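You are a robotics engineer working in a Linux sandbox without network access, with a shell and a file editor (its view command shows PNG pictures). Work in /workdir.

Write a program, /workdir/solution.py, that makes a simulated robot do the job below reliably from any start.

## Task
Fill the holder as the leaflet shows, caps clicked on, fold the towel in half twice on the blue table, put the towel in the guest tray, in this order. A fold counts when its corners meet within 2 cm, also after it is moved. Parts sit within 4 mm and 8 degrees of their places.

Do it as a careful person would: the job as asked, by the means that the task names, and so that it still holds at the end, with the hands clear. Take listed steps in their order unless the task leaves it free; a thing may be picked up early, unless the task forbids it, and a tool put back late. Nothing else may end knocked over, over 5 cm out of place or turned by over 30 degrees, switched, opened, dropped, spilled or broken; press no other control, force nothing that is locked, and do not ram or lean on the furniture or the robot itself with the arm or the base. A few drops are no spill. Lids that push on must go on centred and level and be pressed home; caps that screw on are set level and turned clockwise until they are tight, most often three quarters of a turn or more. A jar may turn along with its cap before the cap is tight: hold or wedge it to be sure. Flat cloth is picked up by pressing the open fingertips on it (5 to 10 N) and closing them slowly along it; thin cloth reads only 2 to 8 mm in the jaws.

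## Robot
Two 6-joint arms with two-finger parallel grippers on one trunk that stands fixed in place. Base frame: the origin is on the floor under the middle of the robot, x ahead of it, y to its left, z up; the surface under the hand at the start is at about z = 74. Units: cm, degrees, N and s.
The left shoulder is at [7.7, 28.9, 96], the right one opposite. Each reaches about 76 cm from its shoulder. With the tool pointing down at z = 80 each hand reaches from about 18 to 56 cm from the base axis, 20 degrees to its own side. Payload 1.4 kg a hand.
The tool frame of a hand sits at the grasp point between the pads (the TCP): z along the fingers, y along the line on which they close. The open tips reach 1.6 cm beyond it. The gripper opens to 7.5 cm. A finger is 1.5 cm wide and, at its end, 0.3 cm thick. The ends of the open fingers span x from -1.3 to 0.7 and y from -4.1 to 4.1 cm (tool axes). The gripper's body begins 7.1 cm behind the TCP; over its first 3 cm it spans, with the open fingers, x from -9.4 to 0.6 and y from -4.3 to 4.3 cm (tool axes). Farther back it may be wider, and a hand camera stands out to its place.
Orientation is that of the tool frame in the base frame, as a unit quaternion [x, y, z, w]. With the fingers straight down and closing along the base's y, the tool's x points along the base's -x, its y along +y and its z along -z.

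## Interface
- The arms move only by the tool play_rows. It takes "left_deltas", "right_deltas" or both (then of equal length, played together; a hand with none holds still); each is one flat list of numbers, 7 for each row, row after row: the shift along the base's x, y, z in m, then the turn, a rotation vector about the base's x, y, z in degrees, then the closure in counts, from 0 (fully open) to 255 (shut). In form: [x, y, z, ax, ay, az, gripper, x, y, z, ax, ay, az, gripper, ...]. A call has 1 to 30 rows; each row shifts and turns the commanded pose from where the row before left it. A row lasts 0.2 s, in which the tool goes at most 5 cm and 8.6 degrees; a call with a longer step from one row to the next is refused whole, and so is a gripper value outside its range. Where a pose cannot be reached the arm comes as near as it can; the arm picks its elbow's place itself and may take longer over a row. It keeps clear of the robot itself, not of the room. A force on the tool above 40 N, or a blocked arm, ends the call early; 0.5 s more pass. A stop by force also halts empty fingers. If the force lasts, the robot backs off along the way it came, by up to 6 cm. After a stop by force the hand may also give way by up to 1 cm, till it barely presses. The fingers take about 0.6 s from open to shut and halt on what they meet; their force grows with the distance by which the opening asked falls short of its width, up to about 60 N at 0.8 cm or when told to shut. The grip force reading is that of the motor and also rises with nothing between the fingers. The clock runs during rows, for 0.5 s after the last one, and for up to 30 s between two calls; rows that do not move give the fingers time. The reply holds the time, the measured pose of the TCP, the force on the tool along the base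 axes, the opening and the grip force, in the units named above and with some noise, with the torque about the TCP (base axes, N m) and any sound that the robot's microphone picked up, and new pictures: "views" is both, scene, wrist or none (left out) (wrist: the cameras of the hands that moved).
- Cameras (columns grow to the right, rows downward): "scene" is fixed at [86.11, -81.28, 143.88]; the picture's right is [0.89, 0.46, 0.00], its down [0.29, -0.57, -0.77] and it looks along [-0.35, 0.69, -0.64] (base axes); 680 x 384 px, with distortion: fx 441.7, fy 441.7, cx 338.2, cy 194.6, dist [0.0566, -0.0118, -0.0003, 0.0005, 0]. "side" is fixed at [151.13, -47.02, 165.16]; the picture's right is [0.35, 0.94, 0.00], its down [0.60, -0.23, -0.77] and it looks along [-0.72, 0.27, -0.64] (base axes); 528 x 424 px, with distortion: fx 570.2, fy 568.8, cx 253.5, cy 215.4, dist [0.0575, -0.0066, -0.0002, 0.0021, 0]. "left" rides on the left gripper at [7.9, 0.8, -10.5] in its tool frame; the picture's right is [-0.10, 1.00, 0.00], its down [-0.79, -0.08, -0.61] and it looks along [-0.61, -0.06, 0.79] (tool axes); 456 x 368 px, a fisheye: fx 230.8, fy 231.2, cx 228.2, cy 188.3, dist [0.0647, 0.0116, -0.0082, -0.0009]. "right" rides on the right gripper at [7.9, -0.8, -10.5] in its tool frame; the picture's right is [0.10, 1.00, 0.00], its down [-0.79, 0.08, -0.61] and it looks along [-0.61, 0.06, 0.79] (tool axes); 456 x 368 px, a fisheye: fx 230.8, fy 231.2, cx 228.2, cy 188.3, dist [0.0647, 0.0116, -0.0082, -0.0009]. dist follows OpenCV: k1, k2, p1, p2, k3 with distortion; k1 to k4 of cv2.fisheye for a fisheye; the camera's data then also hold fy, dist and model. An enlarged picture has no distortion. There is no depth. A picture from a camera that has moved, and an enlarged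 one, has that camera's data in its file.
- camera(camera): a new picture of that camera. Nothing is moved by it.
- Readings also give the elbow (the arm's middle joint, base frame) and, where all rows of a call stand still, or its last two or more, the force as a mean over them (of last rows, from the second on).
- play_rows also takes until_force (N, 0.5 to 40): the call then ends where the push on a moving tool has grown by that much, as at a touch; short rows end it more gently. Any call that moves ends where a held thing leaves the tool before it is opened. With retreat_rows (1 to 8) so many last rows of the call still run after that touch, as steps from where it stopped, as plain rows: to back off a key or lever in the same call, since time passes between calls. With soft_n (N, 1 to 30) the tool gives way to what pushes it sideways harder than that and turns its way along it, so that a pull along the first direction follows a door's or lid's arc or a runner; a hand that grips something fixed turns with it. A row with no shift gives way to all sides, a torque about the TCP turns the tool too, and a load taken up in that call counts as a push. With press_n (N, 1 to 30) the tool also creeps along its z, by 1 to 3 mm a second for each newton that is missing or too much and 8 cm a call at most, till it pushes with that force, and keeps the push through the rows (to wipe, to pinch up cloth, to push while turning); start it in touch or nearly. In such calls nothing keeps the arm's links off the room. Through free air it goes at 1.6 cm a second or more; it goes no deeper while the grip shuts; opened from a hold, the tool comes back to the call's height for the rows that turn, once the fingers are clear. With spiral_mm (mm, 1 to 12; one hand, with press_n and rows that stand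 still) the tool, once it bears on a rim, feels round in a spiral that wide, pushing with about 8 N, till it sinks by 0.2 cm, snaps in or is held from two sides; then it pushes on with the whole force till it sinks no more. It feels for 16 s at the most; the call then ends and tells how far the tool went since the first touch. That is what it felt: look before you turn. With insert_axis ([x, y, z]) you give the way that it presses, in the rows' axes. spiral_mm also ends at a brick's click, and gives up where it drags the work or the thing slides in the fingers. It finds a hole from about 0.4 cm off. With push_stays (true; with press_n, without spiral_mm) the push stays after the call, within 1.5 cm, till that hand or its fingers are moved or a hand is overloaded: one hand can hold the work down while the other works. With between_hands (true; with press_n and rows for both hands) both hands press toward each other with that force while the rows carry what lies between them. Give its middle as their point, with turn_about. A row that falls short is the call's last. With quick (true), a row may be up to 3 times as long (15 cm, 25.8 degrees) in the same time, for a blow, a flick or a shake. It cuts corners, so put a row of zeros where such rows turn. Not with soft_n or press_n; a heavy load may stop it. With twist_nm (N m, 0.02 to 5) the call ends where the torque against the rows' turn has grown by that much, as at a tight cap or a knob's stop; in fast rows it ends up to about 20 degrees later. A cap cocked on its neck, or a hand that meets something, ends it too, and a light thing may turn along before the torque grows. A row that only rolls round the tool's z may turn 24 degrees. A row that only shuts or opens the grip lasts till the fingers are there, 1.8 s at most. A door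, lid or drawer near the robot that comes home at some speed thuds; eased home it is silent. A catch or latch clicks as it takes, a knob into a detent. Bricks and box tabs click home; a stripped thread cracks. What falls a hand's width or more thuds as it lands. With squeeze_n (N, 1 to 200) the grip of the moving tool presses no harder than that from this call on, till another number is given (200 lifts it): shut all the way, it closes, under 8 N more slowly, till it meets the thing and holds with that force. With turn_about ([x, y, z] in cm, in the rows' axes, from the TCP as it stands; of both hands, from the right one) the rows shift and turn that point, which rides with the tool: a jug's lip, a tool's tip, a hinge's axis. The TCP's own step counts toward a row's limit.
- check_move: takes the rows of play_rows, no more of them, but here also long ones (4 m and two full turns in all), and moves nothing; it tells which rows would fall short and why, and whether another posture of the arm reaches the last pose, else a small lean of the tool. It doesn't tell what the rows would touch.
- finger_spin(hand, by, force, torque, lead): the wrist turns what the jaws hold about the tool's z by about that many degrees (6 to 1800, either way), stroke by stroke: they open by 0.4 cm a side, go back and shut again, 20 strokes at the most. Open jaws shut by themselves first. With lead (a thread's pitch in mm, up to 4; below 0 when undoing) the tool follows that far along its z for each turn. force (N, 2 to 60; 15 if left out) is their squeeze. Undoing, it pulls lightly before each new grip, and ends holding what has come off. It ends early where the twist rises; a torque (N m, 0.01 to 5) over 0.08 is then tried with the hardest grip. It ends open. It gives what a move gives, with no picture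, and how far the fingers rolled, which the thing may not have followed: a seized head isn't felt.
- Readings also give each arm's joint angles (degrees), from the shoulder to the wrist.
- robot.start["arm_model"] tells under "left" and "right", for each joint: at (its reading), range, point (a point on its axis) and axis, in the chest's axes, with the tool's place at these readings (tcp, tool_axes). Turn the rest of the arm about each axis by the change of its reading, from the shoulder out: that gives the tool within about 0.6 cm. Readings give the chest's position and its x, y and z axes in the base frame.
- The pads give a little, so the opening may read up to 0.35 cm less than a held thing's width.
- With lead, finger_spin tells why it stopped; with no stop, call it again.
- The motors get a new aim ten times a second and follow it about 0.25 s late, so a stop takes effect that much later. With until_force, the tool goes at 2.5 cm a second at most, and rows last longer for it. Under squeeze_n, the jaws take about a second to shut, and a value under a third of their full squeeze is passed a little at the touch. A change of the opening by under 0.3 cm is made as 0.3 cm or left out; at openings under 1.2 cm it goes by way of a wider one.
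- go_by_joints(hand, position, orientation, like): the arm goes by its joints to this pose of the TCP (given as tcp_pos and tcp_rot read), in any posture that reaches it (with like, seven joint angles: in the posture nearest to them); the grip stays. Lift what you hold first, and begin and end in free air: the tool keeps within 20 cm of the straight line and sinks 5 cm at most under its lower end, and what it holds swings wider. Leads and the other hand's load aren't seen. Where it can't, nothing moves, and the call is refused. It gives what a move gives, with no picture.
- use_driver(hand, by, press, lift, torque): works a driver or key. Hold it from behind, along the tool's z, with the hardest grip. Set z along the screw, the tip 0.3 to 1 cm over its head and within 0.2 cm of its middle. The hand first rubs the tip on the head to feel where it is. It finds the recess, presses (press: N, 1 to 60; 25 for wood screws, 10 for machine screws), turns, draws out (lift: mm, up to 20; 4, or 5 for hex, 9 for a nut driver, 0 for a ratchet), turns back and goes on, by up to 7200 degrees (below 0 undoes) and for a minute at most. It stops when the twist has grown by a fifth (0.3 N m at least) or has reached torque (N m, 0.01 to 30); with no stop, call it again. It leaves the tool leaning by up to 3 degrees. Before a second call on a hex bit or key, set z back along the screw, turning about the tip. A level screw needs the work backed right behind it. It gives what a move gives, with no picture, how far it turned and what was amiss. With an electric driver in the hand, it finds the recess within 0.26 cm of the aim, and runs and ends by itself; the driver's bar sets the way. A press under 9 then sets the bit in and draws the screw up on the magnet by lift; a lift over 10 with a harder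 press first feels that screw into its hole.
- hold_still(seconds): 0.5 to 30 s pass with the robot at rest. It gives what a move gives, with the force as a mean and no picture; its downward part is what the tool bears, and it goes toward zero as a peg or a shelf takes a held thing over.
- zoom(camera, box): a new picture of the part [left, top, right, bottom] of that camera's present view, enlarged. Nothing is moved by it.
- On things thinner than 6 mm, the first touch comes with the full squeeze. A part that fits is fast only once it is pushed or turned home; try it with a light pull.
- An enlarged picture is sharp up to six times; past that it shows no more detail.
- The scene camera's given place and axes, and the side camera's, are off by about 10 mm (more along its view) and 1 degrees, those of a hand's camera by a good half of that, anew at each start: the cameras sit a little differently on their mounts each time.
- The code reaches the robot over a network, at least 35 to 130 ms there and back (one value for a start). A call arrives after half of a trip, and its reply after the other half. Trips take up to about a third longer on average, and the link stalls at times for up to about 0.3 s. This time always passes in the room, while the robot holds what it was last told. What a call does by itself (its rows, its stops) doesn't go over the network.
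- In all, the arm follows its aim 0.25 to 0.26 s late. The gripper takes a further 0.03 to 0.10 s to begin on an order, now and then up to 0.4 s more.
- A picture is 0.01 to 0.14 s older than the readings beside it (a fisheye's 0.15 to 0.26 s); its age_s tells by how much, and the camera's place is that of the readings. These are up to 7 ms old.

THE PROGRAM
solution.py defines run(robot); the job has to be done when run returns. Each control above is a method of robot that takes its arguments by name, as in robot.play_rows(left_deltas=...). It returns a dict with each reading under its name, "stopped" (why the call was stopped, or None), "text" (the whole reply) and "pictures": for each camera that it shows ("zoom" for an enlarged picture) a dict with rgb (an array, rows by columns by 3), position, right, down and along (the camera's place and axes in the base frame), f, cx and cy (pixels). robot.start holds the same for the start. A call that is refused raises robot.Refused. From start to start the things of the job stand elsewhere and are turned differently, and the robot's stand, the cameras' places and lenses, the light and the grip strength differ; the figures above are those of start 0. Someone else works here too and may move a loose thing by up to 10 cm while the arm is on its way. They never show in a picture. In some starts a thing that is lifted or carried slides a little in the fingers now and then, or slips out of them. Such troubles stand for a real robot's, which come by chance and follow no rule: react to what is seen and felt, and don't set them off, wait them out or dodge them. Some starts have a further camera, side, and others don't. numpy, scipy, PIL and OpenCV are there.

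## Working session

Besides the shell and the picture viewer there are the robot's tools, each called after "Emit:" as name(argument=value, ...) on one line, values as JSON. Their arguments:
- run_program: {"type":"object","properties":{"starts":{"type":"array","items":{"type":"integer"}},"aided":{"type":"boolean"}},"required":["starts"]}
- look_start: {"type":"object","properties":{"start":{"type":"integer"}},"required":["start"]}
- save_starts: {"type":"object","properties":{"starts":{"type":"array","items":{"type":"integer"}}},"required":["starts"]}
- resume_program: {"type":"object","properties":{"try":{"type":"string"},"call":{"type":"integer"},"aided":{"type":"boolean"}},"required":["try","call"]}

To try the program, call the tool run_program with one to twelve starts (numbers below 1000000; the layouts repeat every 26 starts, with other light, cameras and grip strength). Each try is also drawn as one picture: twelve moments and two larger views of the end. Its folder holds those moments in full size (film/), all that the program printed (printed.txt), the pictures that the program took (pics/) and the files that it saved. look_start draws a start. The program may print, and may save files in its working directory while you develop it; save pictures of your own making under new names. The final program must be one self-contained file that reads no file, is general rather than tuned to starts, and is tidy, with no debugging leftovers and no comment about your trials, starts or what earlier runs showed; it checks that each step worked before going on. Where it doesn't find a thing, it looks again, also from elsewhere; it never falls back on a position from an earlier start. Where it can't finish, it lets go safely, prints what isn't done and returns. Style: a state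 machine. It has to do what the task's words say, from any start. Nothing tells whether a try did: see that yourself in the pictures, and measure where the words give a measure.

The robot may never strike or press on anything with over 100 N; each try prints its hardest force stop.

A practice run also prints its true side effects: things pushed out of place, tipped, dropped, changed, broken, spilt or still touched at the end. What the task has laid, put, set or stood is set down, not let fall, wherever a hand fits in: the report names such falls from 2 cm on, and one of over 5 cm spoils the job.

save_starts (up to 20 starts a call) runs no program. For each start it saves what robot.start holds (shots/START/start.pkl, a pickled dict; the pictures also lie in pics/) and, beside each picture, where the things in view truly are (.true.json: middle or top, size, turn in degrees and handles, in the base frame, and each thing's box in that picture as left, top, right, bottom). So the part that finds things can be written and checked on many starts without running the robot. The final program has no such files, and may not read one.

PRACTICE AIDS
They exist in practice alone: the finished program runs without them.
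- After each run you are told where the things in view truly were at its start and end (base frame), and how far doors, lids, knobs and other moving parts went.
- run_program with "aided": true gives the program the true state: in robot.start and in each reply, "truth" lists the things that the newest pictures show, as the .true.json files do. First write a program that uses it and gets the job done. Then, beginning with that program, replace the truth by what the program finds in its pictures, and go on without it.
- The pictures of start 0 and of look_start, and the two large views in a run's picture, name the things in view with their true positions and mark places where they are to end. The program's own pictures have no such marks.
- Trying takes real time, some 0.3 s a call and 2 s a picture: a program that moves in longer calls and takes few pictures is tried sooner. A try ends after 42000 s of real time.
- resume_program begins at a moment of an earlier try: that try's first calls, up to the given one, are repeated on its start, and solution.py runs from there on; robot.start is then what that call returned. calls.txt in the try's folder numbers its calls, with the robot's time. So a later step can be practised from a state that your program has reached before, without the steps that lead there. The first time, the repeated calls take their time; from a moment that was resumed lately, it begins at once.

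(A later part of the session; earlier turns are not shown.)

```bash
cd /workdir && cat src/h_job.py && cat src/d_scene.py
```

```text
# ---------------------------------------------------------------------------------------------
# The state machine
# ---------------------------------------------------------------------------------------------

class Job:
    def __init__(self, robot):
        self.link, self.scene = Link(robot), Scene()
        self.arms = self.left, self.right = [Arm(hand, self.link, self.scene) for hand in HANDS]
        self.left.other, self.right.other = self.right, self.left
        self.way = self.missing = None
        self.troubles, self.searches = [], 0

    def survey(self):
        scene, pictures = self.scene, self.link.readings['pictures']
        views = []
        for camera in ('side', 'scene'):
            if camera in pictures:
                views.append(scene.view(camera, pictures[camera]))
                scene.observe(views[-1])
        views += [arm.take_in(pictures[arm.hand]) for arm in self.arms]
        scene.find_fixtures(views)
        for arm in (self.right, self.left):
            arm.other.park()
            feet = np.array([scene.foot(thing) for thing in scene.things if thing.support > 0.45])
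            holder = place(scene.holder)
            targets = [feet.mean(0), holder, (feet.mean(0) + holder) / 2] * 2
            if arm is self.right:
                targets = [holder, carry(scene.holder, [20, -12, 0]), (feet.mean(0) + holder) / 2] * 2
            views += [view for view in (look_at(arm, target) for target in targets) if view]
        scene.find_fixtures(views)
        return 'choose'

    def target(self, kind):
        """Where a thing of this kind goes next, and the bottle that a cap would go on."""
        if kind != CAP:
            return self.scene.hole(kind), None
        bottle = next(bottle for bottle in map(self.scene.seated, BOTTLES[3::-1]) if not bottle.capped)
        return self.scene.foot(bottle) + CAP_SEAT * UP, bottle

    def choose(self):
        """Bottles first, then caps; the far end of the holder before the near one."""
        scene = self.scene
        wanted = [kind for kind in BOTTLES[::-1] if not scene.seated(kind)]
        if not wanted and all(scene.seated(kind).capped for kind in BOTTLES[:4]):
            return None
        self.missing = next((kind for kind in wanted or [CAP] if not scene.loose(kind)), None)
        if self.missing is not None:
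            return 'search'
        ways = [plan_carry(self.arms, thing, *self.target(kind)) for kind in wanted or [CAP] for thing in scene.loose(kind)]
        ways = [way for way in ways if way]
        if not ways:
            raise Trouble('there is no way to grip the things that are left')
        self.way = min(ways, key=lambda way: way.cost - 3 * way.thing.kind + 4 * way.thing.failures)
        return 'pick'

    def search(self):
        self.searches += 1
        target = self.scene.place_to_search(self.missing)
        if target is None or self.searches > 40:
            return None
        for arm in sorted(self.arms, key=lambda arm: abs(norm(target[:2] - arm.linkage.base[:2]) - 25)):
            if len(viewpoints(arm, target)[0]):
                arm.other.park()
                arm.rise()
                if look_at(arm, target, novelty=0.3):
                    break
        return 'choose'

    def pick(self):
        self.way.thing.failures += 1
        pick_up(self.way)
        return 'put'

    def put(self):
        if not self.way.final:
            set_down(self.way)
        elif self.way.thing.kind == CAP:
            press_cap(self.way, self.target(CAP)[1])
        else:
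            seat_bottle(self.way)
        return 'choose'

    def recover(self):
        """After trouble: find out what the hands still hold, get clear of the work and look."""
        for arm in self.arms:
            if arm.load and arm.gap < width_of(arm.load.kind) - 0.9:
                self.scene.lose(arm.load, load_foot(arm))
                arm.load = None
            arm.rise()
            if arm.load:
                return 'replan'
        return 'choose'

    def replan(self):
        """The hand still holds its load: it tries once more, then sets the thing down to grip it anew."""
        way, arm = self.way, self.way.arm
        check_load(arm)
        target, bottle = self.target(arm.load.kind)
        held = {(arm, way.slant): (0, way.pick)}
        again = cheapest_carry(way.thing, held, target, grasp_options([arm], arm.load.kind, target, 1.0, [bottle]), True)
        if again is None or way.setbacks:
            again = relay([arm], way.thing, held) or relay([arm], way.thing, held, None, 90) or again
        if again is None:
            raise Trouble(f'there is no place for the {NAMES[arm.load.kind]}')
        self.way, again.setbacks = again, way.setbacks + 1
        return 'put'

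    STATES = ('survey', 'choose', 'search', 'pick', 'put', 'recover', 'replan')

    def work(self, state):
        while state:
            try:
                state = getattr(self, state)()
            except Trouble as trouble:
                self.troubles.append(str(trouble))
                state = 'recover' if len(self.troubles) < 6 else None
        print(self.troubles, [NAMES[t.kind] + '+' * t.capped for t in self.scene.things if t.seated])


def run(robot):
    Job(robot).work('survey')
# ---------------------------------------------------------------------------------------------
# The scene: what stands where
# ---------------------------------------------------------------------------------------------

HOLDER_HALF = np.array([14.3, 3.0])
HOLDER_TOP = TABLE_Z + 2.4
SEAT_Z = TABLE_Z + 0.8
HOLES = np.outer(np.arange(-2, 3) * 5.6, [1, 0, 0])
PALE = {WHITE: 1.0, OTHER: 1.0}
PLATE = np.r_[grid([-13.8, -8.4, -2.8, 2.8, 8.4, 13.8], [-2.4, -1.2, 0, 1.2, 2.4])]
HOLDER_PLAN = [((HOLES[k] + CIRCLE[::3] * 1.9)[:, :2], {**dict.fromkeys(RING_COLOURS[k], 0.05), k: 0.12})
               for k in BOTTLES]
HOLDER_PLAN += [(PLATE, {WHITE: 0.25, OTHER: 0.25, TABLE: -0.15}),
                (np.r_[grid(np.arange(-12, 13, 3), [-5.5, 5.5]), grid([-16.5, 16.5], [-2, 0, 2])],
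                 {TABLE: 0.15, YELLOW: 0.1, WHITE: -0.1})]

TRAY_HALF = np.array([10.0, 13.5])
TRAY_TOP = TABLE_Z + 2.8
TRAY_RIM = np.r_[grid([-1, 1], np.linspace(-0.8, 0.8, 7)), grid(np.linspace(-0.8, 0.8, 7), [-1, 1])]
WOOD = {BROWN: 0.5, ORANGE: 0.4, OTHER: 0.15, TABLE: -0.2}
TRAY_PLAN = [(np.r_[TRAY_RIM * (TRAY_HALF - 0.6), TRAY_RIM * (TRAY_HALF - 5)], WOOD),
             (TRAY_RIM * (TRAY_HALF + 0.6), {colour: -worth for colour, worth in WOOD.items()})]
# The leaflet leans back from its foot, which lies along its own x.
LEAFLET_PLAN = [(grid(np.linspace(-19, 19, 14), [1, 2]), {WHITE: 0.3, OTHER: 0.2, TABLE: -0.3}),
                (grid([-19.8, 19.8], [0.6, 1.2]), {WHITE: 0.2, OTHER: 0.15, TABLE: -0.2}),
                (grid(np.linspace(-19, 19, 14), [-0.8]), {TABLE: 0.3}),
                (grid([-22.2, 22.2], [0.6, 1.2]), {TABLE: 0.2})]
# The table lies on the +y side of its near edge.
EDGE_PLAN = [(grid(np.linspace(-30, 30, 21), [0.7, 2]), {TABLE: 0.5}),
             (grid(np.linspace(-30, 30, 21), [-0.7, -2]), {TABLE: -0.5, WHITE: 0.5, OTHER: 0.5})]


def box_gap(pose, low, high, points):
    """Signed distance of points from a box given in the axes of a pose."""
    local = carry(inverse(pose), points)
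    beyond = np.maximum(np.subtract(low, local), np.subtract(local, high))
    return norm(np.maximum(beyond, 0)) + np.minimum(beyond.max(-1), 0)


def post_gap(centre, radius, top, points):
    aside, above = norm(points[..., :2] - centre[:2]) - radius, points[..., 2] - top
    return np.hypot(np.maximum(aside, 0), np.maximum(above, 0)) + np.minimum(np.maximum(aside, above), 0)


def leaflet_gap(pose, points, half_width=21.0):
    before_face = carry(inverse(pose), points) @ [0, -0.9, 0.43]
    return np.maximum(box_gap(pose, (-half_width, 0, -5), (half_width, 19.5, 26.5), points), before_face)


def body_gap(points):
    """Distance of points from the robot's beam, its mast and the feet of its arms."""
    gap = box_gap(np.eye(4), (-9, -43.3, 78), (16.3, 43.3, 86.2), points)
    for centre, radius, top in (((0, 0), 4.5, 200), ((6, 30), 4.5, 100), ((6, -30), 4.5, 100)):
        gap = np.minimum(gap, post_gap(np.array(centre), radius, top, points))
    return gap


class Thing:
    """A bottle or a cap that rests on the table or, once seated, stands in the holder."""

    def __init__(self, kind, mark, support, attitude):
        self.kind, self.mark, self.support, self.attitude = kind, mark, support, attitude
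        self.seated = self.capped = self.checked = False
        self.failures = 0

    @property
    def z(self):
        return SEAT_Z if self.seated else TABLE_Z

    @property
    def local(self):
        """Its pose in the axes of its landmark."""
        return resting(self.kind, UP * self.z, 0, self.attitude)

    @property
    def offset(self):
        """The point of its landmark by which it is followed."""
        return carry(self.local, 6.2 * UP if self.seated else middle_of(self.kind))

    @property
    def size(self):
        """Radius and height of a post that encloses it."""
        if self.attitude == 90:
            return (1.5, 2.5) if self.kind == CAP else (3.8, 3.2)
        return (1.25, 1.7) if self.kind == CAP else (1.6, 8.0 if self.capped else 7.2)

    @property
    def shape(self):
        if not self.seated:
            return shape_of(self.kind)
        body = (((1.6, 3.8),) + (SHAKER if self.kind == PURPLE else BODY)[2:], (self.kind,), 4.0)
        top = (tuple((r, z + 6.2) for r, z in LID) if self.capped else NECK, (WHITE,), -1)
        return [body] if self.kind == PURPLE else [body, top]


class Scene:
    """Keeps track of the holder, the bottles and the caps in every picture that is taken."""

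    def __init__(self):
        self.calibration = Calibration()
        self.things = []
        self.holder_mark = None
        self.holder_support = 0.0
        self.blues = {}
        self.table = self.leaflet = self.tray = None
        self.heap = np.zeros((0, 3))
        self.cells = grid(np.arange(0, 85, 2.5), np.arange(-55, 85, 2.5), [TABLE_Z])
        self.searched = np.zeros(len(self.cells), bool)
        self.last_known = {}

    @property
    def holder(self):
        return self.calibration.landmark(self.holder_mark)

    def hole(self, kind):
        return at_height(carry(self.holder, HOLES[kind]), SEAT_Z)

    def foot(self, thing):
        return at_height(self.calibration.values[thing.mark], thing.z)

    def heading(self, thing):
        return self.calibration.values[thing.mark][2]

    def pose(self, thing):
        return self.calibration.landmark(thing.mark, 0) @ thing.local

    def loose(self, kind):
        """The things of a kind that rest on the table and have been seen well, best first."""
        things = [thing for thing in self.things if thing.kind == kind and not thing.seated and thing.support > 1.2]
        return sorted(things, key=lambda thing: -thing.support)[:4 if kind == CAP else 1]

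    def seated(self, kind):
        return next((thing for thing in self.things if thing.kind == kind and thing.seated), None)

    def add(self, kind, foot, support, sigma=30.0, heading=0.0, attitude=0):
        if attitude == -90:
            heading, attitude = heading + 180, 90
        self.things.append(Thing(kind, self.calibration.add_landmark(*foot[:2], heading, sigma, 10), support, attitude))
        return self.things[-1]

    def renew(self, thing, foot, sigma):
        thing.mark = self.calibration.add_landmark(*foot[:2], self.heading(thing), sigma, 10)

    def renew_holder(self, plan=None, sigma=0.25):
        """From now on the holder, with all that is in it, may stand a little (or quite) elsewhere."""
        old = self.holder
        plan = self.calibration.values[self.holder_mark] if plan is None else plan
        self.holder_mark = self.calibration.add_landmark(*plan, sigma, 4 * sigma)
        for thing in self.things:
            if thing.seated:
                self.renew(thing, carry(self.holder @ inverse(old), self.foot(thing)), sigma)

    def fixture_gap(self, points):
        """Distance from the holder, the tray and the leaflet; an unseen leaflet is taken to be wide and near."""
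        if self.holder_mark is None:
            return np.full(np.shape(points)[:-1], 99.0)
        gap = box_gap(self.holder, np.r_[-HOLDER_HALF, -5], np.r_[HOLDER_HALF, 2.4], points)
        if self.tray is not None:
            gap = np.minimum(gap, box_gap(self.tray, np.r_[-TRAY_HALF, -5], np.r_[TRAY_HALF, 2.8], points))
        if self.leaflet is not None:
            gap = np.minimum(gap, leaflet_gap(self.leaflet, points))
        return gap

    def gap(self, points, skip=()):
        """Distance of points from everything on the table but the towel."""
        gap = self.fixture_gap(points)
        if self.leaflet is None and self.holder_mark is not None:
            gap = np.minimum(gap, leaflet_gap(self.holder @ shift([0, 4, 0]), points, 36.0))
        for thing in self.things:
            if thing not in skip and thing.support > 0.45:
                radius, height = thing.size
                gap = np.minimum(gap, post_gap(self.foot(thing), radius, thing.z + height, points))
        return gap

    def heap_gap(self, points):
        """Distance of points from the crumpled towel."""
        if not len(self.heap):
            return np.full(np.shape(points)[:-1], 99.0)
        return cKDTree(self.heap).query(points, distance_upper_bound=8)[0].clip(0, 8) - 0.8

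    def inset(self, points):
        """How far points lie in from the table's near edge."""
        return carry(inverse(self.table), points)[..., 1]

    def find_fixtures(self, views):
        """Finds the table's near edge, the leaflet, the tray and the crumpled towel in these pictures."""
        for view in views:
            self.calibration.aim(view)
        holder, yaw = self.holder, self.calibration.values[self.holder_mark][2]
        plan, score = match_plan(views, TABLE_Z, EDGE_PLAN, carry(holder, [0, -32, 0]), 10, yaw + np.arange(-30, 31, 1.5))
        if score > 0.6:
            self.table = flat_pose(*plan)
        plan, score = match_plan(views, TABLE_Z, LEAFLET_PLAN, carry(holder, [0, 12, 0]), 20, yaw + np.arange(-20, 21, 2))
        if score > 0.55:
            self.leaflet = flat_pose(*plan)
        self.find_tray(views, carry(holder, [25, -10, 0]), 30)
        cells = carry(holder, grid(np.arange(-40, 40, 1.5), np.arange(-36, 12, 1.5), np.arange(0.5, 9, 1.5)))
        labels = np.array([view.label_at(cells) for view in views])
        seen, yellow = (labels < DARK).sum(0), (labels == YELLOW).sum(0)
        self.heap = cells[(yellow >= np.maximum(2, 0.6 * seen)) & ((labels == TABLE).sum(0) <= 0.08 * seen)]

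    def find_tray(self, views, around, reach):
        plan, _ = match_plan(views, TRAY_TOP, TRAY_PLAN, around, reach, np.arange(-90, 90, 5), 0.8)
        plan, score = match_plan(views, TRAY_TOP, TRAY_PLAN, plan, 2, plan[2] + np.arange(-5, 6), 0.3)
        if score > 0.3:
            self.tray = flat_pose(*plan)
        return score > 0.3

    def view(self, camera, picture, angles=None):
        view = View(picture, self.blues.get(camera))
        self.blues.setdefault(camera, view.blue)
        self.calibration.add_shot(camera, view, angles)
        return view

    def observe(self, view, covers=()):
        """Takes in a picture. The covers are outlines of what the hands hold."""
        sightings = [sighting for kind in BOTTLES + (CAP,) for sighting in detect(view, kind, kind in self.last_known)
                     if not any(inside(hull, sighting.pixel[None], 2)[0] for hull in covers)]
        self.lock_on(view, sightings)
        seen = self.track(view, covers)
        if self.holder_mark is None or self.holder_gone(view):
            self.search_holder(view)
        self.forget_missing(view, seen)
        self.add_new(view, sightings)
        if view.camera in HANDS:
            near = norm(self.cells - view.eye) < 42
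            self.searched |= near & (view.label_at(self.cells) == TABLE) & (view.label_at(self.cells + UP) == TABLE)
        return seen

    def lose(self, thing, point):
        """A thing is no longer where it was; the table round that place has to be searched anew."""
        if thing in self.things:
            self.things.remove(thing)
        self.last_known[thing.kind] = at_height(point, TABLE_Z)
        self.searched &= norm(self.cells - self.last_known[thing.kind]) > 22

    def place_to_search(self, kind):
        """A doubtful sighting of a missing thing, else the nearest part of the table not yet seen bare."""
        for thing in self.things:
            if thing.kind == kind and not thing.seated and thing.support <= 1.2 and not thing.checked:
                thing.checked = True
                return self.foot(thing) + middle_of(kind)
        usual = carry(self.holder, [-18, -16, 0])
        cells = self.cells + UP
        free = ~self.searched & (self.inset(cells) > 1) & (self.gap(cells) > 1) & (self.heap_gap(cells) > 0.5)
        free &= (carry(inverse(self.holder), cells)[:, 1] < 25) & (body_gap(cells + 7 * UP) > -4)
        if not free.any():
            return None
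        crowd = np.array([len(near) for near in cKDTree(cells[free]).query_ball_point(cells[free], 6)])
        best = cells[free][np.argmin(norm(cells[free] - self.last_known.get(kind, usual)) - 0.5 * crowd)]
        self.searched |= norm(cells - best) < 4
        return best

    def sigma(self, view, mark, offset):
        return np.sqrt(np.trace(self.calibration.doubt(view, mark, offset)))

    def candidates(self, view, sighting):
        """The known things that a sighting could be."""
        ray, matches = view.ray(sighting.pixel), []
        for thing in self.things:
            if thing.kind == sighting.kind and thing.attitude % 180 == sighting.attitude:
                line = carry(self.pose(thing), middle_of(thing.kind)) - view.eye
                miss = line - ray * norm(line)
                doubt = self.calibration.doubt(view, thing.mark, thing.offset) + 0.3 ** 2 * np.eye(3)
                if miss @ np.linalg.solve(doubt, miss) < 14:
                    matches.append(thing)
        return matches

    def lock_on(self, view, sightings):
        """While the camera's pose is in doubt, bottles, holder and caps settle it roughly in turn."""
        calibration, count = self.calibration, len(self.calibration.bearings)
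        for kinds in (BOTTLES, (), (CAP,)):
            before = len(calibration.bearings)
            for sighting in sightings:
                matches = self.candidates(view, sighting) if sighting.kind in kinds else []
                for thing in matches if len(matches) == 1 else []:
                    if not thing.seated and self.sigma(view, thing.mark, thing.offset) > 0.25:
                        spread = 3 * sighting.quality * np.eye(2)
                        calibration.add_bearing(view, thing.mark, thing.offset, sighting.point(view), spread)
            if not kinds and self.holder_mark is not None:
                self.lock_on_holder(view)
            if len(calibration.bearings) > before:
                calibration.solve(4)
                calibration.aim(view)
        del calibration.bearings[count:]

    def lock_on_holder(self, view):
        sigma = self.sigma(view, self.holder_mark, UP * HOLDER_TOP)
        if sigma > 0.25:
            x, y, yaw = self.calibration.values[self.holder_mark]
            plan, score = match_plan([view], HOLDER_TOP, HOLDER_PLAN, (x, y), min(2 + 4 * sigma, 12),
                                     yaw + np.arange(-8, 9, 2), 0.35)
            if score > 0.55:
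                for hole in HOLES[::4]:
                    self.calibration.add_bearing(view, self.holder_mark, hole + UP * HOLDER_TOP,
                                                 carry(flat_pose(*plan, HOLDER_TOP), hole), np.eye(2))

    def fit_things(self, view, covers):
        hulls = {thing: hulls_of(view, thing.shape, self.pose(thing))
                 for thing in self.things if thing.support > 1.2}
        fits = []
        for thing in self.things:
            foot = self.foot(thing)
            if view.label_at(at_height(foot, thing.offset[2])) == UNSEEN or norm(foot - view.eye) < 5:
                continue
            nearer = [hull for other in hulls if norm(self.foot(other) - view.eye) < norm(foot - view.eye)
                      for hull in hulls[other]]
            pose, quality, spread = spot(view, thing.shape, self.pose(thing), 0.6, nearer + list(covers))
            if quality > (0.3 if thing.seated else 0.6) and np.linalg.eigvalsh(spread)[0] > 2.5:
                for along in (-2, 2) if thing.attitude == 90 else (0,):
                    offset = thing.offset + (along, 0, 0)
                    fits.append((thing, offset, carry(pose @ inverse(thing.local), offset), spread))
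        if self.holder_mark is not None:
            covers = list(covers) + [hull for parts in hulls.values() for hull in parts]
            for kind in BOTTLES:
                centre = at_height(self.hole(kind), HOLDER_TOP)
                if view.scale(centre) * unit(view.eye - centre)[2] > 2.2:
                    pose, quality, spread = spot(view, [(RING, RING_COLOURS[kind], -1)], shift(centre), 0.6, covers)
                    if quality > 0.65 and np.linalg.eigvalsh(spread)[0] > 3:
                        fits.append((None, HOLES[kind] + UP * HOLDER_TOP, place(pose), spread))
        return fits

    def track(self, view, covers):
        """Fits each known outline where it is expected. What has shifted gets a new landmark."""
        calibration, count = self.calibration, len(self.calibration.bearings)
        fits = [(thing, offset, view.project(point), spread)
                for thing, offset, point, spread in self.fit_things(view, covers)]
        for second_go in (False, True):
            del calibration.bearings[count:]
            for thing, offset, pixel, spread in fits:
                mark = thing.mark if thing else self.holder_mark
                point = view.eye + view.ray(pixel) * norm(carry(calibration.landmark(mark, 0), offset) - view.eye)
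                calibration.add_bearing(view, mark, offset, point, spread)
            calibration.solve()
            calibration.aim(view)
            if second_go or not self.renew_shifted(view, fits):
                break
        seen = list(dict.fromkeys(fit[0] for fit in fits if fit[0]))
        for thing in seen:
            thing.support += 0.8
        self.holder_support += sum(fit[0] is None for fit in fits)
        return seen

    def renew_shifted(self, view, fits):
        rings_off, renewed = [], False
        for thing, offset, pixel, spread in fits:
            point = carry(self.calibration.landmark(thing.mark if thing else self.holder_mark, 0), offset)
            off = norm(view.project(point) - pixel) > 1.5 + 0.22 * view.scale(point)
            if thing is None:
                rings_off.append(off)
            elif off and np.linalg.eigvalsh(spread)[0] > 8:
                self.renew(thing, self.foot(thing), 1.0)
                renewed = True
        if sum(rings_off) > max(1, len(rings_off) / 2):
            self.renew_holder(sigma=1.0)
            renewed = True
        return renewed

    def forget_missing(self, view, seen):
        for thing in list(self.things):
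            if thing not in seen and not thing.seated:
                core = solid(shape_of(thing.kind)[0][0]) * 0.6 + middle_of(thing.kind) * 0.4
                labels = view.label_at(carry(self.pose(thing), core))
                bare = np.mean(labels == TABLE) > 0.6 and self.sigma(view, thing.mark, thing.offset) < 1.0
                if bare and thing.support > 1.2:
                    self.lose(thing, self.foot(thing))
                elif bare or (thing.support < 1.2 and self.fixture_gap(self.foot(thing) + UP) < 0):
                    self.things.remove(thing)

    def add_new(self, view, sightings):
        for sighting in sightings:
            kind, point = sighting.kind, sighting.point(view)
            rivals = [thing for thing in self.things if kind in (CAP, thing.kind)
                      and (thing.support > 1.2 or thing.kind != kind or thing.attitude == sighting.attitude)]
            hulls = [hull for thing in rivals for hull in hulls_of(view, thing.shape, self.pose(thing))]
            if self.holder_mark is not None:
                corners = grid(*np.outer(HOLDER_HALF, [-1, 1]), [0, 2.4])
                hulls.append(view.hull(carry(self.holder, corners)))
            if self.candidates(view, sighting) or any(inside(hull, sighting.pixel[None])[0] for hull in hulls):
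                continue
            if self.leaflet is not None and leaflet_gap(self.leaflet, np.linspace(point, view.eye, 40)).min() < 0:
                continue
            thing = self.add(kind, point, sighting.quality, 30.0, sighting.heading, sighting.attitude)
            self.calibration.add_bearing(view, thing.mark, thing.offset, point, sighting.spread * sighting.quality)
        self.calibration.solve(1)

    def holder_gone(self, view):
        labels = view.label(view.project(carry(self.holder, np.c_[PLATE * (1, 0.6), np.full(len(PLATE), 2.4)])))
        return np.sum(labels == TABLE) > 6 and self.sigma(view, self.holder_mark, UP * HOLDER_TOP) < 0.7

    def search_holder(self, view):
        if self.holder_mark is None or self.holder_support < 4:
            plan, _ = match_plan([view], HOLDER_TOP, HOLDER_PLAN, (52, 5), 36, np.arange(-180, 180, 4), 0.5)
        else:
            x, y, yaw = self.calibration.values[self.holder_mark]
            plan, _ = match_plan([view], HOLDER_TOP, HOLDER_PLAN, (x, y), 14, yaw + np.arange(-48, 49, 4), 0.5)
        plan, score = match_plan([view], HOLDER_TOP, HOLDER_PLAN, plan, 1.5, plan[2] + np.arange(-3, 3.5, 1), 0.2)
        if score < 0.6:
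            return
        if self.holder_mark is None:
            self.holder_mark = self.calibration.add_landmark(*plan)
        else:
            self.renew_holder(plan, 1.0)
        for hole in HOLES[::4]:
            self.calibration.add_bearing(view, self.holder_mark, hole + UP * HOLDER_TOP,
                                         carry(flat_pose(*plan, HOLDER_TOP), hole), 0.5 * np.eye(2))
        self.calibration.solve()
```

```bash
cd /workdir && cat src/b_vision.py
```

```text
# ---------------------------------------------------------------------------------------------
# Pictures
# ---------------------------------------------------------------------------------------------

GREEN, ORANGE, BLUE, PINK, PURPLE, WHITE, TABLE, YELLOW, BROWN, OTHER, DARK, UNSEEN = range(12)
BOTTLES = (GREEN, ORANGE, BLUE, PINK, PURPLE)
CAP = WHITE
NAMES = ('shampoo', 'hair oil', 'body wash', 'lotion', 'talc', 'cap')

# Each colour is a segment in the plane of log(R/G) and log(B/G), counted from the table's blue.
PALETTE = ((GREEN, (-0.20, -0.50), (-0.65, -0.68)), (GREEN, (-0.25, -0.35), (-0.55, -0.60)),
           (ORANGE, (0.66, -0.80), (0.85, -1.45)), (BLUE, (-0.33, 0.20), (-0.65, 0.33)),
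           (PINK, (0.60, -0.04), (0.85, 0.05)), (PURPLE, (0.45, 0.27), (0.62, 0.46)),
           (WHITE, (0.19, -0.20), (0.27, -0.33)), (TABLE, (-0.06, 0.03), (0.04, -0.04)),
           (YELLOW, (0.39, -0.75), (0.50, -1.60)), (BROWN, (0.50, -0.52), (0.58, -0.66)),
           (OTHER, (0.30, -0.48), (0.34, -0.56)))
RING_COLOURS = ((GREEN, TABLE), (ORANGE, BROWN), (BLUE, TABLE), (PINK, PURPLE), (PURPLE, PINK, TABLE))

# Round things as (radius, height) from their foot.
BODY = ((1.45, 0.0), (1.6, 0.2), (1.6, 5.6), (1.28, 6.2))
NECK = ((0.72, 6.2), (0.72, 7.0), (0.57, 7.2))
SHAKER = ((1.45, 0.0), (1.6, 0.2), (1.6, 6.2), (1.5, 6.6))
LID = ((1.25, 0.0), (1.25, 1.55), (1.1, 1.7))
RING = ((2.2, 0.0),)
CIRCLE = level(np.arange(0.0, 360.0, 10.0))


def colour_table():
    chroma = grid(*[(np.arange(256) - 128) / 64] * 2)
    distance = np.full((len(chroma), DARK), 9.0)
    for colour, start, end in PALETTE:
        along = np.subtract(end, start)
        share = np.clip((chroma - start) @ along / (along @ along), 0, 1)
        distance[:, colour] = np.minimum(distance[:, colour], norm(chroma - start - share[:, None] * along))
    return distance.argmin(1).astype(np.uint8).reshape(256, 256)


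COLOUR_TABLE = colour_table()


class View:
    """A picture with its lens, its camera's pose and a colour label for each pixel."""

    def __init__(self, picture, blue=None):
        u, _, vt = np.linalg.svd(np.c_[picture['right'], picture['down'], picture['along']])
        self.given = shift(picture['position'])
        self.given[:3, :3] = u @ vt
        self.pose = self.given
        self.focal = np.array([picture['f'], picture.get('fy', picture['f'])], float)
        self.centre = np.array([picture['cx'], picture['cy']], float)
        self.fisheye = picture.get('model') == 'fisheye'
        self.k = np.zeros(5) if picture.get('dist') is None else np.array(picture['dist'], float)
        self.image = cv2.GaussianBlur(picture['rgb'].astype(np.float32), (0, 0), 0.7)
        self.size = np.array(self.image.shape[1::-1])
        logs, light = np.log(self.image + 4), self.image.max(-1)
        chroma = logs[..., ::2] - logs[..., 1:2]
        self.blue = self.table_blue(chroma[::3, ::3].reshape(-1, 2), light[::3, ::3].ravel(), blue)
        index = np.clip((chroma - self.blue[:2]) * 64 + 128.5, 0, 255).astype(np.uint8)
        self.labels = COLOUR_TABLE[index[..., 0], index[..., 1]]
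        dull = np.isin(self.labels, (WHITE, OTHER, BROWN))
        dark = (light < self.blue[2] * np.where(dull, 0.62, 0.22)).astype(np.uint8)
        self.labels[dark > 0] = OTHER
        self.labels[cv2.morphologyEx(dark, cv2.MORPH_OPEN, np.ones((4, 4), np.uint8)) & dark > 0] = DARK

    @staticmethod
    def table_blue(chroma, light, known):
        """Chroma and brightness of the table in this picture: the reference for all colours."""
        guess = np.array([-0.21, 0.18, 105.0]) if known is None else known
        near = (norm(chroma - guess[:2]) < (0.2 if known is None else 0.06)) & (light > 40)
        if near.mean() < (0.03 if known is None else 0.08):
            return guess
        for _ in range(5):
            middle = np.median(chroma[near], 0)
            near = (norm(chroma - middle) < 0.09) & (light > 40)
        return np.r_[middle, np.median(light[near])]

    @property
    def eye(self):
        return self.pose[:3, 3]

    def scale(self, point):
        """Pixels to the cm at that point."""
        return self.focal[0] / norm(point - self.eye)

    def project(self, points):
        local = (np.asarray(points, float) - self.eye) @ self.pose[:3, :3]
        k, side = self.k, local[..., :2]
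        if self.fisheye:
            radius = norm(side) + 1e-9
            angle = np.minimum(np.arctan2(radius, local[..., 2]), 1.5)
            xy = side * (angle * np.polyval(np.r_[k[::-1], 1], angle ** 2) / radius)[..., None]
        else:
            xy = self.distort(np.clip(side / np.maximum(local[..., 2:], 1e-3), -9, 9))
        return xy * self.focal + self.centre

    def distort(self, xy):
        k, square = self.k, np.minimum((xy ** 2).sum(-1, keepdims=True), 2)
        radial = 1 + square * (k[0] + square * (k[1] + square * k[4]))
        return xy * (radial + 2 * (xy @ k[[3, 2]])[..., None]) + square * k[[3, 2]]

    def bearing(self, pixels):
        """Unit vectors in the camera's own axes."""
        seen = (np.asarray(pixels, float) - self.centre) / self.focal
        if self.fisheye:
            radius = angle = norm(seen)[..., None] + 1e-9
            for _ in range(8):
                angle = radius / np.polyval(np.r_[self.k[::-1], 1], angle ** 2)
            return np.concatenate([seen / radius * np.sin(angle), np.cos(angle)], -1)
        xy = seen
        for _ in range(6):
            xy = xy + seen - self.distort(xy)
        return unit(np.concatenate([xy, np.ones_like(xy[..., :1])], -1))

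    def ray(self, pixels):
        return self.bearing(pixels) @ self.pose[:3, :3].T

    def on_plane(self, pixels, z):
        ray = self.ray(pixels)
        return self.eye + ray * (z - self.eye[2]) / ray[..., 2:]

    @staticmethod
    def sample(image, pixels, fill=0, blend=cv2.INTER_LINEAR):
        flat = np.asarray(pixels, np.float32).reshape(-1, 2)
        rows = np.resize(flat, (len(flat) // 512 + 1, 512, 2))
        values = cv2.remap(image, rows, None, blend, borderMode=cv2.BORDER_CONSTANT, borderValue=(fill,) * 3)
        return values.reshape(-1, *image.shape[2:])[:len(flat)].reshape(np.shape(pixels)[:-1] + image.shape[2:])

    def label(self, pixels):
        return self.sample(self.labels, pixels, UNSEEN, cv2.INTER_NEAREST)

    def label_at(self, points):
        return self.label(self.project(points))

    def hull(self, points):
        return cv2.convexHull(self.project(points).astype(np.float32))[:, 0]


def solid(profile):
    return np.concatenate([CIRCLE * radius + height * UP for radius, height in profile])


def shape_of(kind):
    """Parts of a thing, each as profile, colours and the height under which it is ignored."""
    if kind == CAP:
        return [(LID, (WHITE,), -1)]
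    if kind == PURPLE:
        return [(SHAKER, (PURPLE, WHITE), -1)]
    return [(BODY, (kind, WHITE), -1), (NECK, (WHITE,), -1)]


def middle_of(kind):
    return UP * (0.85 if kind == CAP else 3.3)


def width_of(kind):
    return 2.5 if kind == CAP else 3.2


def resting(kind, foot, heading=0.0, attitude=0.0):
    """The pose of a thing over this point, tipped toward the heading by the attitude (0: it stands)."""
    middle, angle = middle_of(kind), np.radians(attitude)
    height = middle[2] * abs(np.cos(angle)) + width_of(kind) / 2 * abs(np.sin(angle))
    return raised(shift(foot), height) @ turn(2, heading) @ turn(1, attitude) @ shift(-middle)


def hulls_of(view, shape, pose):
    return [view.hull(carry(pose, solid(profile))) for profile, _, _ in shape]


def inside(polygon, pixels, margin=0.0):
    """Which pixels lie in a convex polygon that has been grown by the margin."""
    sides = np.roll(polygon, -1, 0) - polygon
    outward = unit(np.c_[sides[:, 1], -sides[:, 0]])
    return ((pixels[:, None] - polygon) * outward).sum(-1).max(1) < margin


def silhouette(view, profile, pose, count):
    """Evenly spread points on a part's outline, in its own axes, and their normals in the picture."""
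    points = solid(profile)
    pixels = view.project(carry(pose, points))
    start = cv2.convexHull(pixels.astype(np.float32), returnPoints=False)[:, 0]
    end = np.roll(start, -1)
    sides = pixels[end] - pixels[start]
    way = np.r_[0, np.cumsum(norm(sides) + 1e-9)]
    steps = (np.arange(count) + 0.5) / count * way[-1]
    k = np.searchsorted(way, steps) - 1
    share = ((steps - way[k]) / (way[k + 1] - way[k]))[:, None]
    return points[start[k]] * (1 - share) + points[end[k]] * share, unit(np.c_[sides[k, 1], -sides[k, 0]])


def find_edges(view, pixels, normals, reach, colours):
    """How far along each normal the given colours end, and how clear that edge is (0 to 1)."""
    step = max(0.5, reach / 14)
    width = max(2, round(2.5 / step))
    count = int(reach / step) + width + 3
    way = np.arange(-count, count + 1) * step
    lines = pixels[:, None] + normals[:, None] * way[:, None]
    labels = view.label(lines)
    kernel = np.r_[np.ones(width), 0, -np.ones(width)] / width
    drop, plain = (ndimage.correlate1d(np.isin(labels, some).astype(float), kernel, axis=1, mode='nearest')
                   * (abs(way) <= reach) for some in (colours, colours[:1]))
    drop = np.where(drop.max(1, keepdims=True) > 0.7, drop, np.maximum(drop, plain))
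    hidden = ndimage.correlate1d((labels >= DARK).astype(float), np.maximum(-kernel, 0), axis=1, mode='nearest')
    best = (drop * (1 - 0.4 * (way / reach) ** 2)).argmax(1)
    slope = norm(np.gradient(view.sample(view.image, lines), axis=1))
    offset = way[best]
    for _ in range(3):
        weight = slope ** 2 * np.exp(-0.5 * ((way - offset[:, None]) / max(1.5, step * 1.2)) ** 2) + 1e-9
        offset = weight @ way / weight.sum(1)
    row = np.arange(len(pixels))
    return offset, np.clip((drop[row, best] - 0.4) / 0.4, 0, 1) * (hidden[row, best] < 0.6)


def trace(view, shape, pose, reach, covers):
    """A thing's visible outline: its points, their normals, the measured pixels and their weights."""
    hulls, found = hulls_of(view, shape, pose), []
    for index, (profile, colours, floor) in enumerate(shape):
        points, normals = silhouette(view, profile, pose, 24 if index else 48)
        pixels = view.project(carry(pose, points))
        keep = points[:, 2] > floor
        for hull in list(covers) + hulls[index + 1:]:
            keep &= ~inside(hull, pixels, 1.5)
        if keep.any():
            offset, weight = find_edges(view, pixels[keep], normals[keep], reach, colours)
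            found.append((points[keep], normals[keep], pixels[keep] + normals[keep] * offset[:, None], weight))
    return [np.concatenate(column) for column in zip(*found)]


def fit_outline(view, shape, pose, freedom, reach, covers=()):
    """Moves a thing within the given freedoms (steps of one sigma) till its outline fits the picture.

    Gives the pose, the share of the outline that fits, and the sum of the normals' outer products.
    """
    freedom = np.asarray(freedom, float)
    scale = view.scale(place(pose))
    amounts, nudges = np.zeros(len(freedom)), np.eye(len(freedom)) * 1e-3
    for pixels_off in (max(reach * scale, 3), max(reach * scale / 2.5, 2.5), max(0.12 * scale, 2)):
        outline = trace(view, shape, stepped(pose, amounts @ freedom), pixels_off, covers)
        if not outline or outline[3].sum() < 4:
            return pose, 0.0, np.zeros((2, 2))
        points, normals, measured, clear = outline
        misses = [((view.project(carry(stepped(pose, (amounts + nudge) @ freedom), points)) - measured)
                   * normals).sum(1) for nudge in np.vstack([0 * amounts, nudges])]
        slopes, change = (np.array(misses[1:]) - misses[0]).T / 1e-3, 0 * amounts
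        for widen in (3, 2, 1, 1, 1, 1):
            miss = misses[0] + slopes @ change
            weight = clear / (1 + (miss / (widen * max(pixels_off / 3, 0.8))) ** 2) ** 2
            normal = slopes.T @ (slopes * weight[:, None]) + np.eye(len(amounts))
            change = -np.linalg.solve(normal, amounts + slopes.T @ (weight * misses[0]))
        amounts = amounts + change
    good = clear * (abs(misses[0] + slopes @ change) < max(1.1, 0.09 * scale))
    return stepped(pose, amounts @ freedom), good.sum() / max(len(good), 24), (normals * good[:, None]).T @ normals


def spot(view, shape, pose, reach, covers=()):
    """Fits an outline by sliding it across the line of sight; a thing that lies is turned as well."""
    sight = unit(place(pose) - view.eye)
    across = unit(np.cross(sight, view.pose[:3, 1]))
    freedom = np.c_[5 * np.array([across, np.cross(sight, across)]), np.zeros((2, 3))]
    if abs(pose[2, 2]) < 0.5:
        freedom = np.r_[freedom, [[0, 0, 0, 0, 0, 15]]]
    return fit_outline(view, shape, pose, freedom, reach, covers)


def best_match(view, kind, pose, reach):
    """Slides a thing's mask over the labels near its pose: the best pose and its score."""
    scale = view.scale(place(pose))
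    hulls = hulls_of(view, shape_of(kind), pose)
    corners, zoom = np.concatenate(hulls), min(1, 5 / scale)
    rim = max(2, round(0.5 * scale * zoom))
    origin = corners.min(0) - (rim + 1) / zoom
    size = np.ceil((corners.max(0) - origin) * zoom + rim + 2).astype(int)
    if size.max() > 200 or size.min() < 5:
        return pose, -1.0
    masks = [cv2.fillConvexPoly(np.zeros(size[::-1], np.uint8), np.round((hull - origin) * zoom * 16).astype(np.int32),
                                1, shift=4) for hull in hulls]
    whole = np.max(masks, 0)
    inner = cv2.dilate(whole, np.ones((3, 3), np.uint8)) if rim > 2 else whole
    around = cv2.dilate(whole, cv2.getStructuringElement(cv2.MORPH_ELLIPSE, (2 * rim + 1,) * 2)) > inner
    span = int(reach * scale * zoom) + 1
    window = np.stack(np.meshgrid(np.arange(-span, size[0] + span), np.arange(-span, size[1] + span)), -1)
    labels = view.label(window / zoom + origin)

    def cover(mask, values):
        table = np.array([values.get(colour, 0) for colour in range(UNSEEN + 1)], np.float32)
        return cv2.matchTemplate(table[labels], mask.astype(np.float32), cv2.TM_CCORR) / max(mask.sum(), 1)

    if kind == CAP:
        nearby = {WHITE: 1.2, YELLOW: 0.8, OTHER: 0.6, BROWN: 0.4, DARK: 0.3, UNSEEN: 0.3}
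        score = cover(whole, {WHITE: 1}) - cover(around, {**dict.fromkeys(BOTTLES, 0.2), **nearby})
    else:
        body = masks[0] > masks[1] if len(masks) > 1 else whole
        score = (np.minimum(cover(body, {kind: 2.5}), cover(body, {kind: 1, WHITE: 0.8, DARK: 0.3}))
                 - cover(around, {kind: 1.2, WHITE: 0.45, OTHER: 0.25, BROWN: 0.4}))
        if len(masks) > 1:
            score -= 0.25 * (1 - cover(masks[1], {WHITE: 1, OTHER: 0.7}))
    row, column = np.unravel_index(score.argmax(), score.shape)
    middle = carry(pose, middle_of(kind))
    moved = view.on_plane(view.project(middle) + np.array([column - span, row - span]) / zoom, middle[2])
    return shift(moved - middle) @ pose, float(score[row, column])


class Sighting:
    """A thing found in a picture, refined from a rough pose with the score of its mask."""

    def __init__(self, view, kind, pose, score):
        self.kind, self.height = kind, carry(pose, middle_of(kind))[2]
        pose, self.fit, self.spread = spot(view, shape_of(kind), pose, 0.5)
        self.pixel, self.quality = view.project(carry(pose, middle_of(kind))), self.fit * score
        self.heading, self.attitude = (azimuth(pose[:3, 2]), 90) if pose[2, 2] < 0.5 else (0, 0)

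    def point(self, view):
        return view.on_plane(self.pixel, self.height)


def detect(view, kind, fallen=False):
    """All things of a kind that stand on the table or, if they may have fallen, lie there."""
    _, _, stats, centres = cv2.connectedComponentsWithStats((view.labels == kind).astype(np.uint8))
    found, reach = [], 1.2 if kind == CAP else 3
    for area, centre in zip(stats[1:, 4], centres[1:]):
        if area < 8 or view.ray(centre)[2] > -0.12:
            continue
        point = view.on_plane(centre, TABLE_Z + middle_of(kind)[2])
        if norm(point[:2] - (25, 0)) > 85 or not 1.5 < area / view.scale(point) ** 2 < (14 if kind == CAP else 70):
            continue
        matches = [best_match(view, kind, shift(at_height(point, TABLE_Z)), reach)]
        if fallen and view.scale(point) * width_of(kind) > (16 if kind == CAP else 12):
            foot = at_height(view.on_plane(centre, TABLE_Z + width_of(kind) / 2), TABLE_Z)
            lying = [best_match(view, kind, resting(kind, foot, heading, 90), reach) for heading in range(0, 360, 15)]
            matches += sorted(lying, key=lambda match: -match[1])[:4]
        sightings = [Sighting(view, kind, pose, score) for pose, score in matches if score > (0.3 if fallen else 0.42)]
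        found += [sighting for sighting in sightings if sighting.fit > 0.4]
    found.sort(key=lambda sighting: sighting.attitude / 900 - sighting.quality)
    apart = 2 if kind == CAP else 4
    return [sighting for index, sighting in enumerate(found)
            if all(norm(sighting.point(view) - better.point(view)) > apart for better in found[:index])]


def match_plan(views, z, template, centre, reach, yaws, cell=0.5):
    """Searches for a flat pattern at height z. Gives x, y, yaw and the score of the best place.

    The template lists groups of points, each with the worth of the colours that may show there.
    """
    margin = int(max(norm(points).max() for points, _ in template) / cell) + 2
    count = 2 * int(reach / cell) + 1
    axis = (np.arange(count + 2 * margin) - margin - count // 2) * cell
    cells = grid(axis + centre[0], axis + centre[1], [z])
    labels = np.array([view.label_at(cells) for view in views])
    seen = np.maximum((labels < DARK).sum(0), 1)
    maps = []
    for _, values in template:
        table = np.array([values.get(colour, 0) for colour in range(UNSEEN + 1)], np.float32)
        maps.append((table[labels].sum(0) / seen).astype(np.float32).reshape(len(axis), -1))
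    best = np.array([0, 0, 0, -np.inf])
    for yaw in yaws:
        score = np.zeros((count, count), np.float32)
        for (points, _), worth in zip(template, maps):
            steps = np.round(points @ turn(2, yaw)[:2, :2].T / cell).astype(int) + margin
            score += sum(worth[i:i + count, j:j + count] for i, j in steps) / len(points)
        score = cv2.GaussianBlur(score, (3, 3), 0.6)
        i, j = np.unravel_index(score.argmax(), score.shape)
        if score[i, j] > best[3]:
            best = np.array([centre[0] + axis[i + margin], centre[1] + axis[j + margin], yaw, score[i, j]])
    return best[:3], best[3]


def fingertip(lights, guess, reach=34, fine=4):
    """The pixel of the very end of a finger: it is what stays dark in all pictures of its camera."""
    left, top = int(guess[0]) - reach, int(guess[1]) - reach
    patches = np.array([light[top:top + 3 * reach, left:left + 2 * reach] for light in lights])
    brightest, light = (cv2.resize(patch, None, fx=fine, fy=fine, interpolation=cv2.INTER_CUBIC)
                        for patch in (patches.max(0), patches.mean(0)))
    _, blobs = cv2.connectedComponents((brightest < 0.65).astype(np.uint8))
    sizes = np.bincount(blobs[-1], minlength=2)[1:]
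    finger = blobs == sizes.argmax() + 1
    row = finger.any(1).argmax()
    if not sizes.any() or row < 5 * fine or finger[row:row + 6 * fine].sum() > 45 * fine ** 2:
        return None
    column = int(np.flatnonzero(finger[row]).mean())
    corner = np.array([max(0, column - 7 * fine), row - 4 * fine])
    window = np.s_[corner[1]:row + 7 * fine, corner[0]:column + 7 * fine]
    near = cv2.dilate(finger.astype(np.uint8), np.ones((4 * fine + 1,) * 2, np.uint8))[window] > 0
    light = light[window]
    rows, columns = np.nonzero(near & (light < (np.median(light[~near]) + np.median(light[finger[window]])) / 2))
    end = rows <= rows.min() + 2 * fine
    tip = rows.min() + np.searchsorted(np.cumsum(np.bincount(rows[end] - rows.min())), fine * fine)
    return (corner + [columns[end].mean() + 0.5, tip + 0.5]) / fine - 0.5 + [left, top]
```

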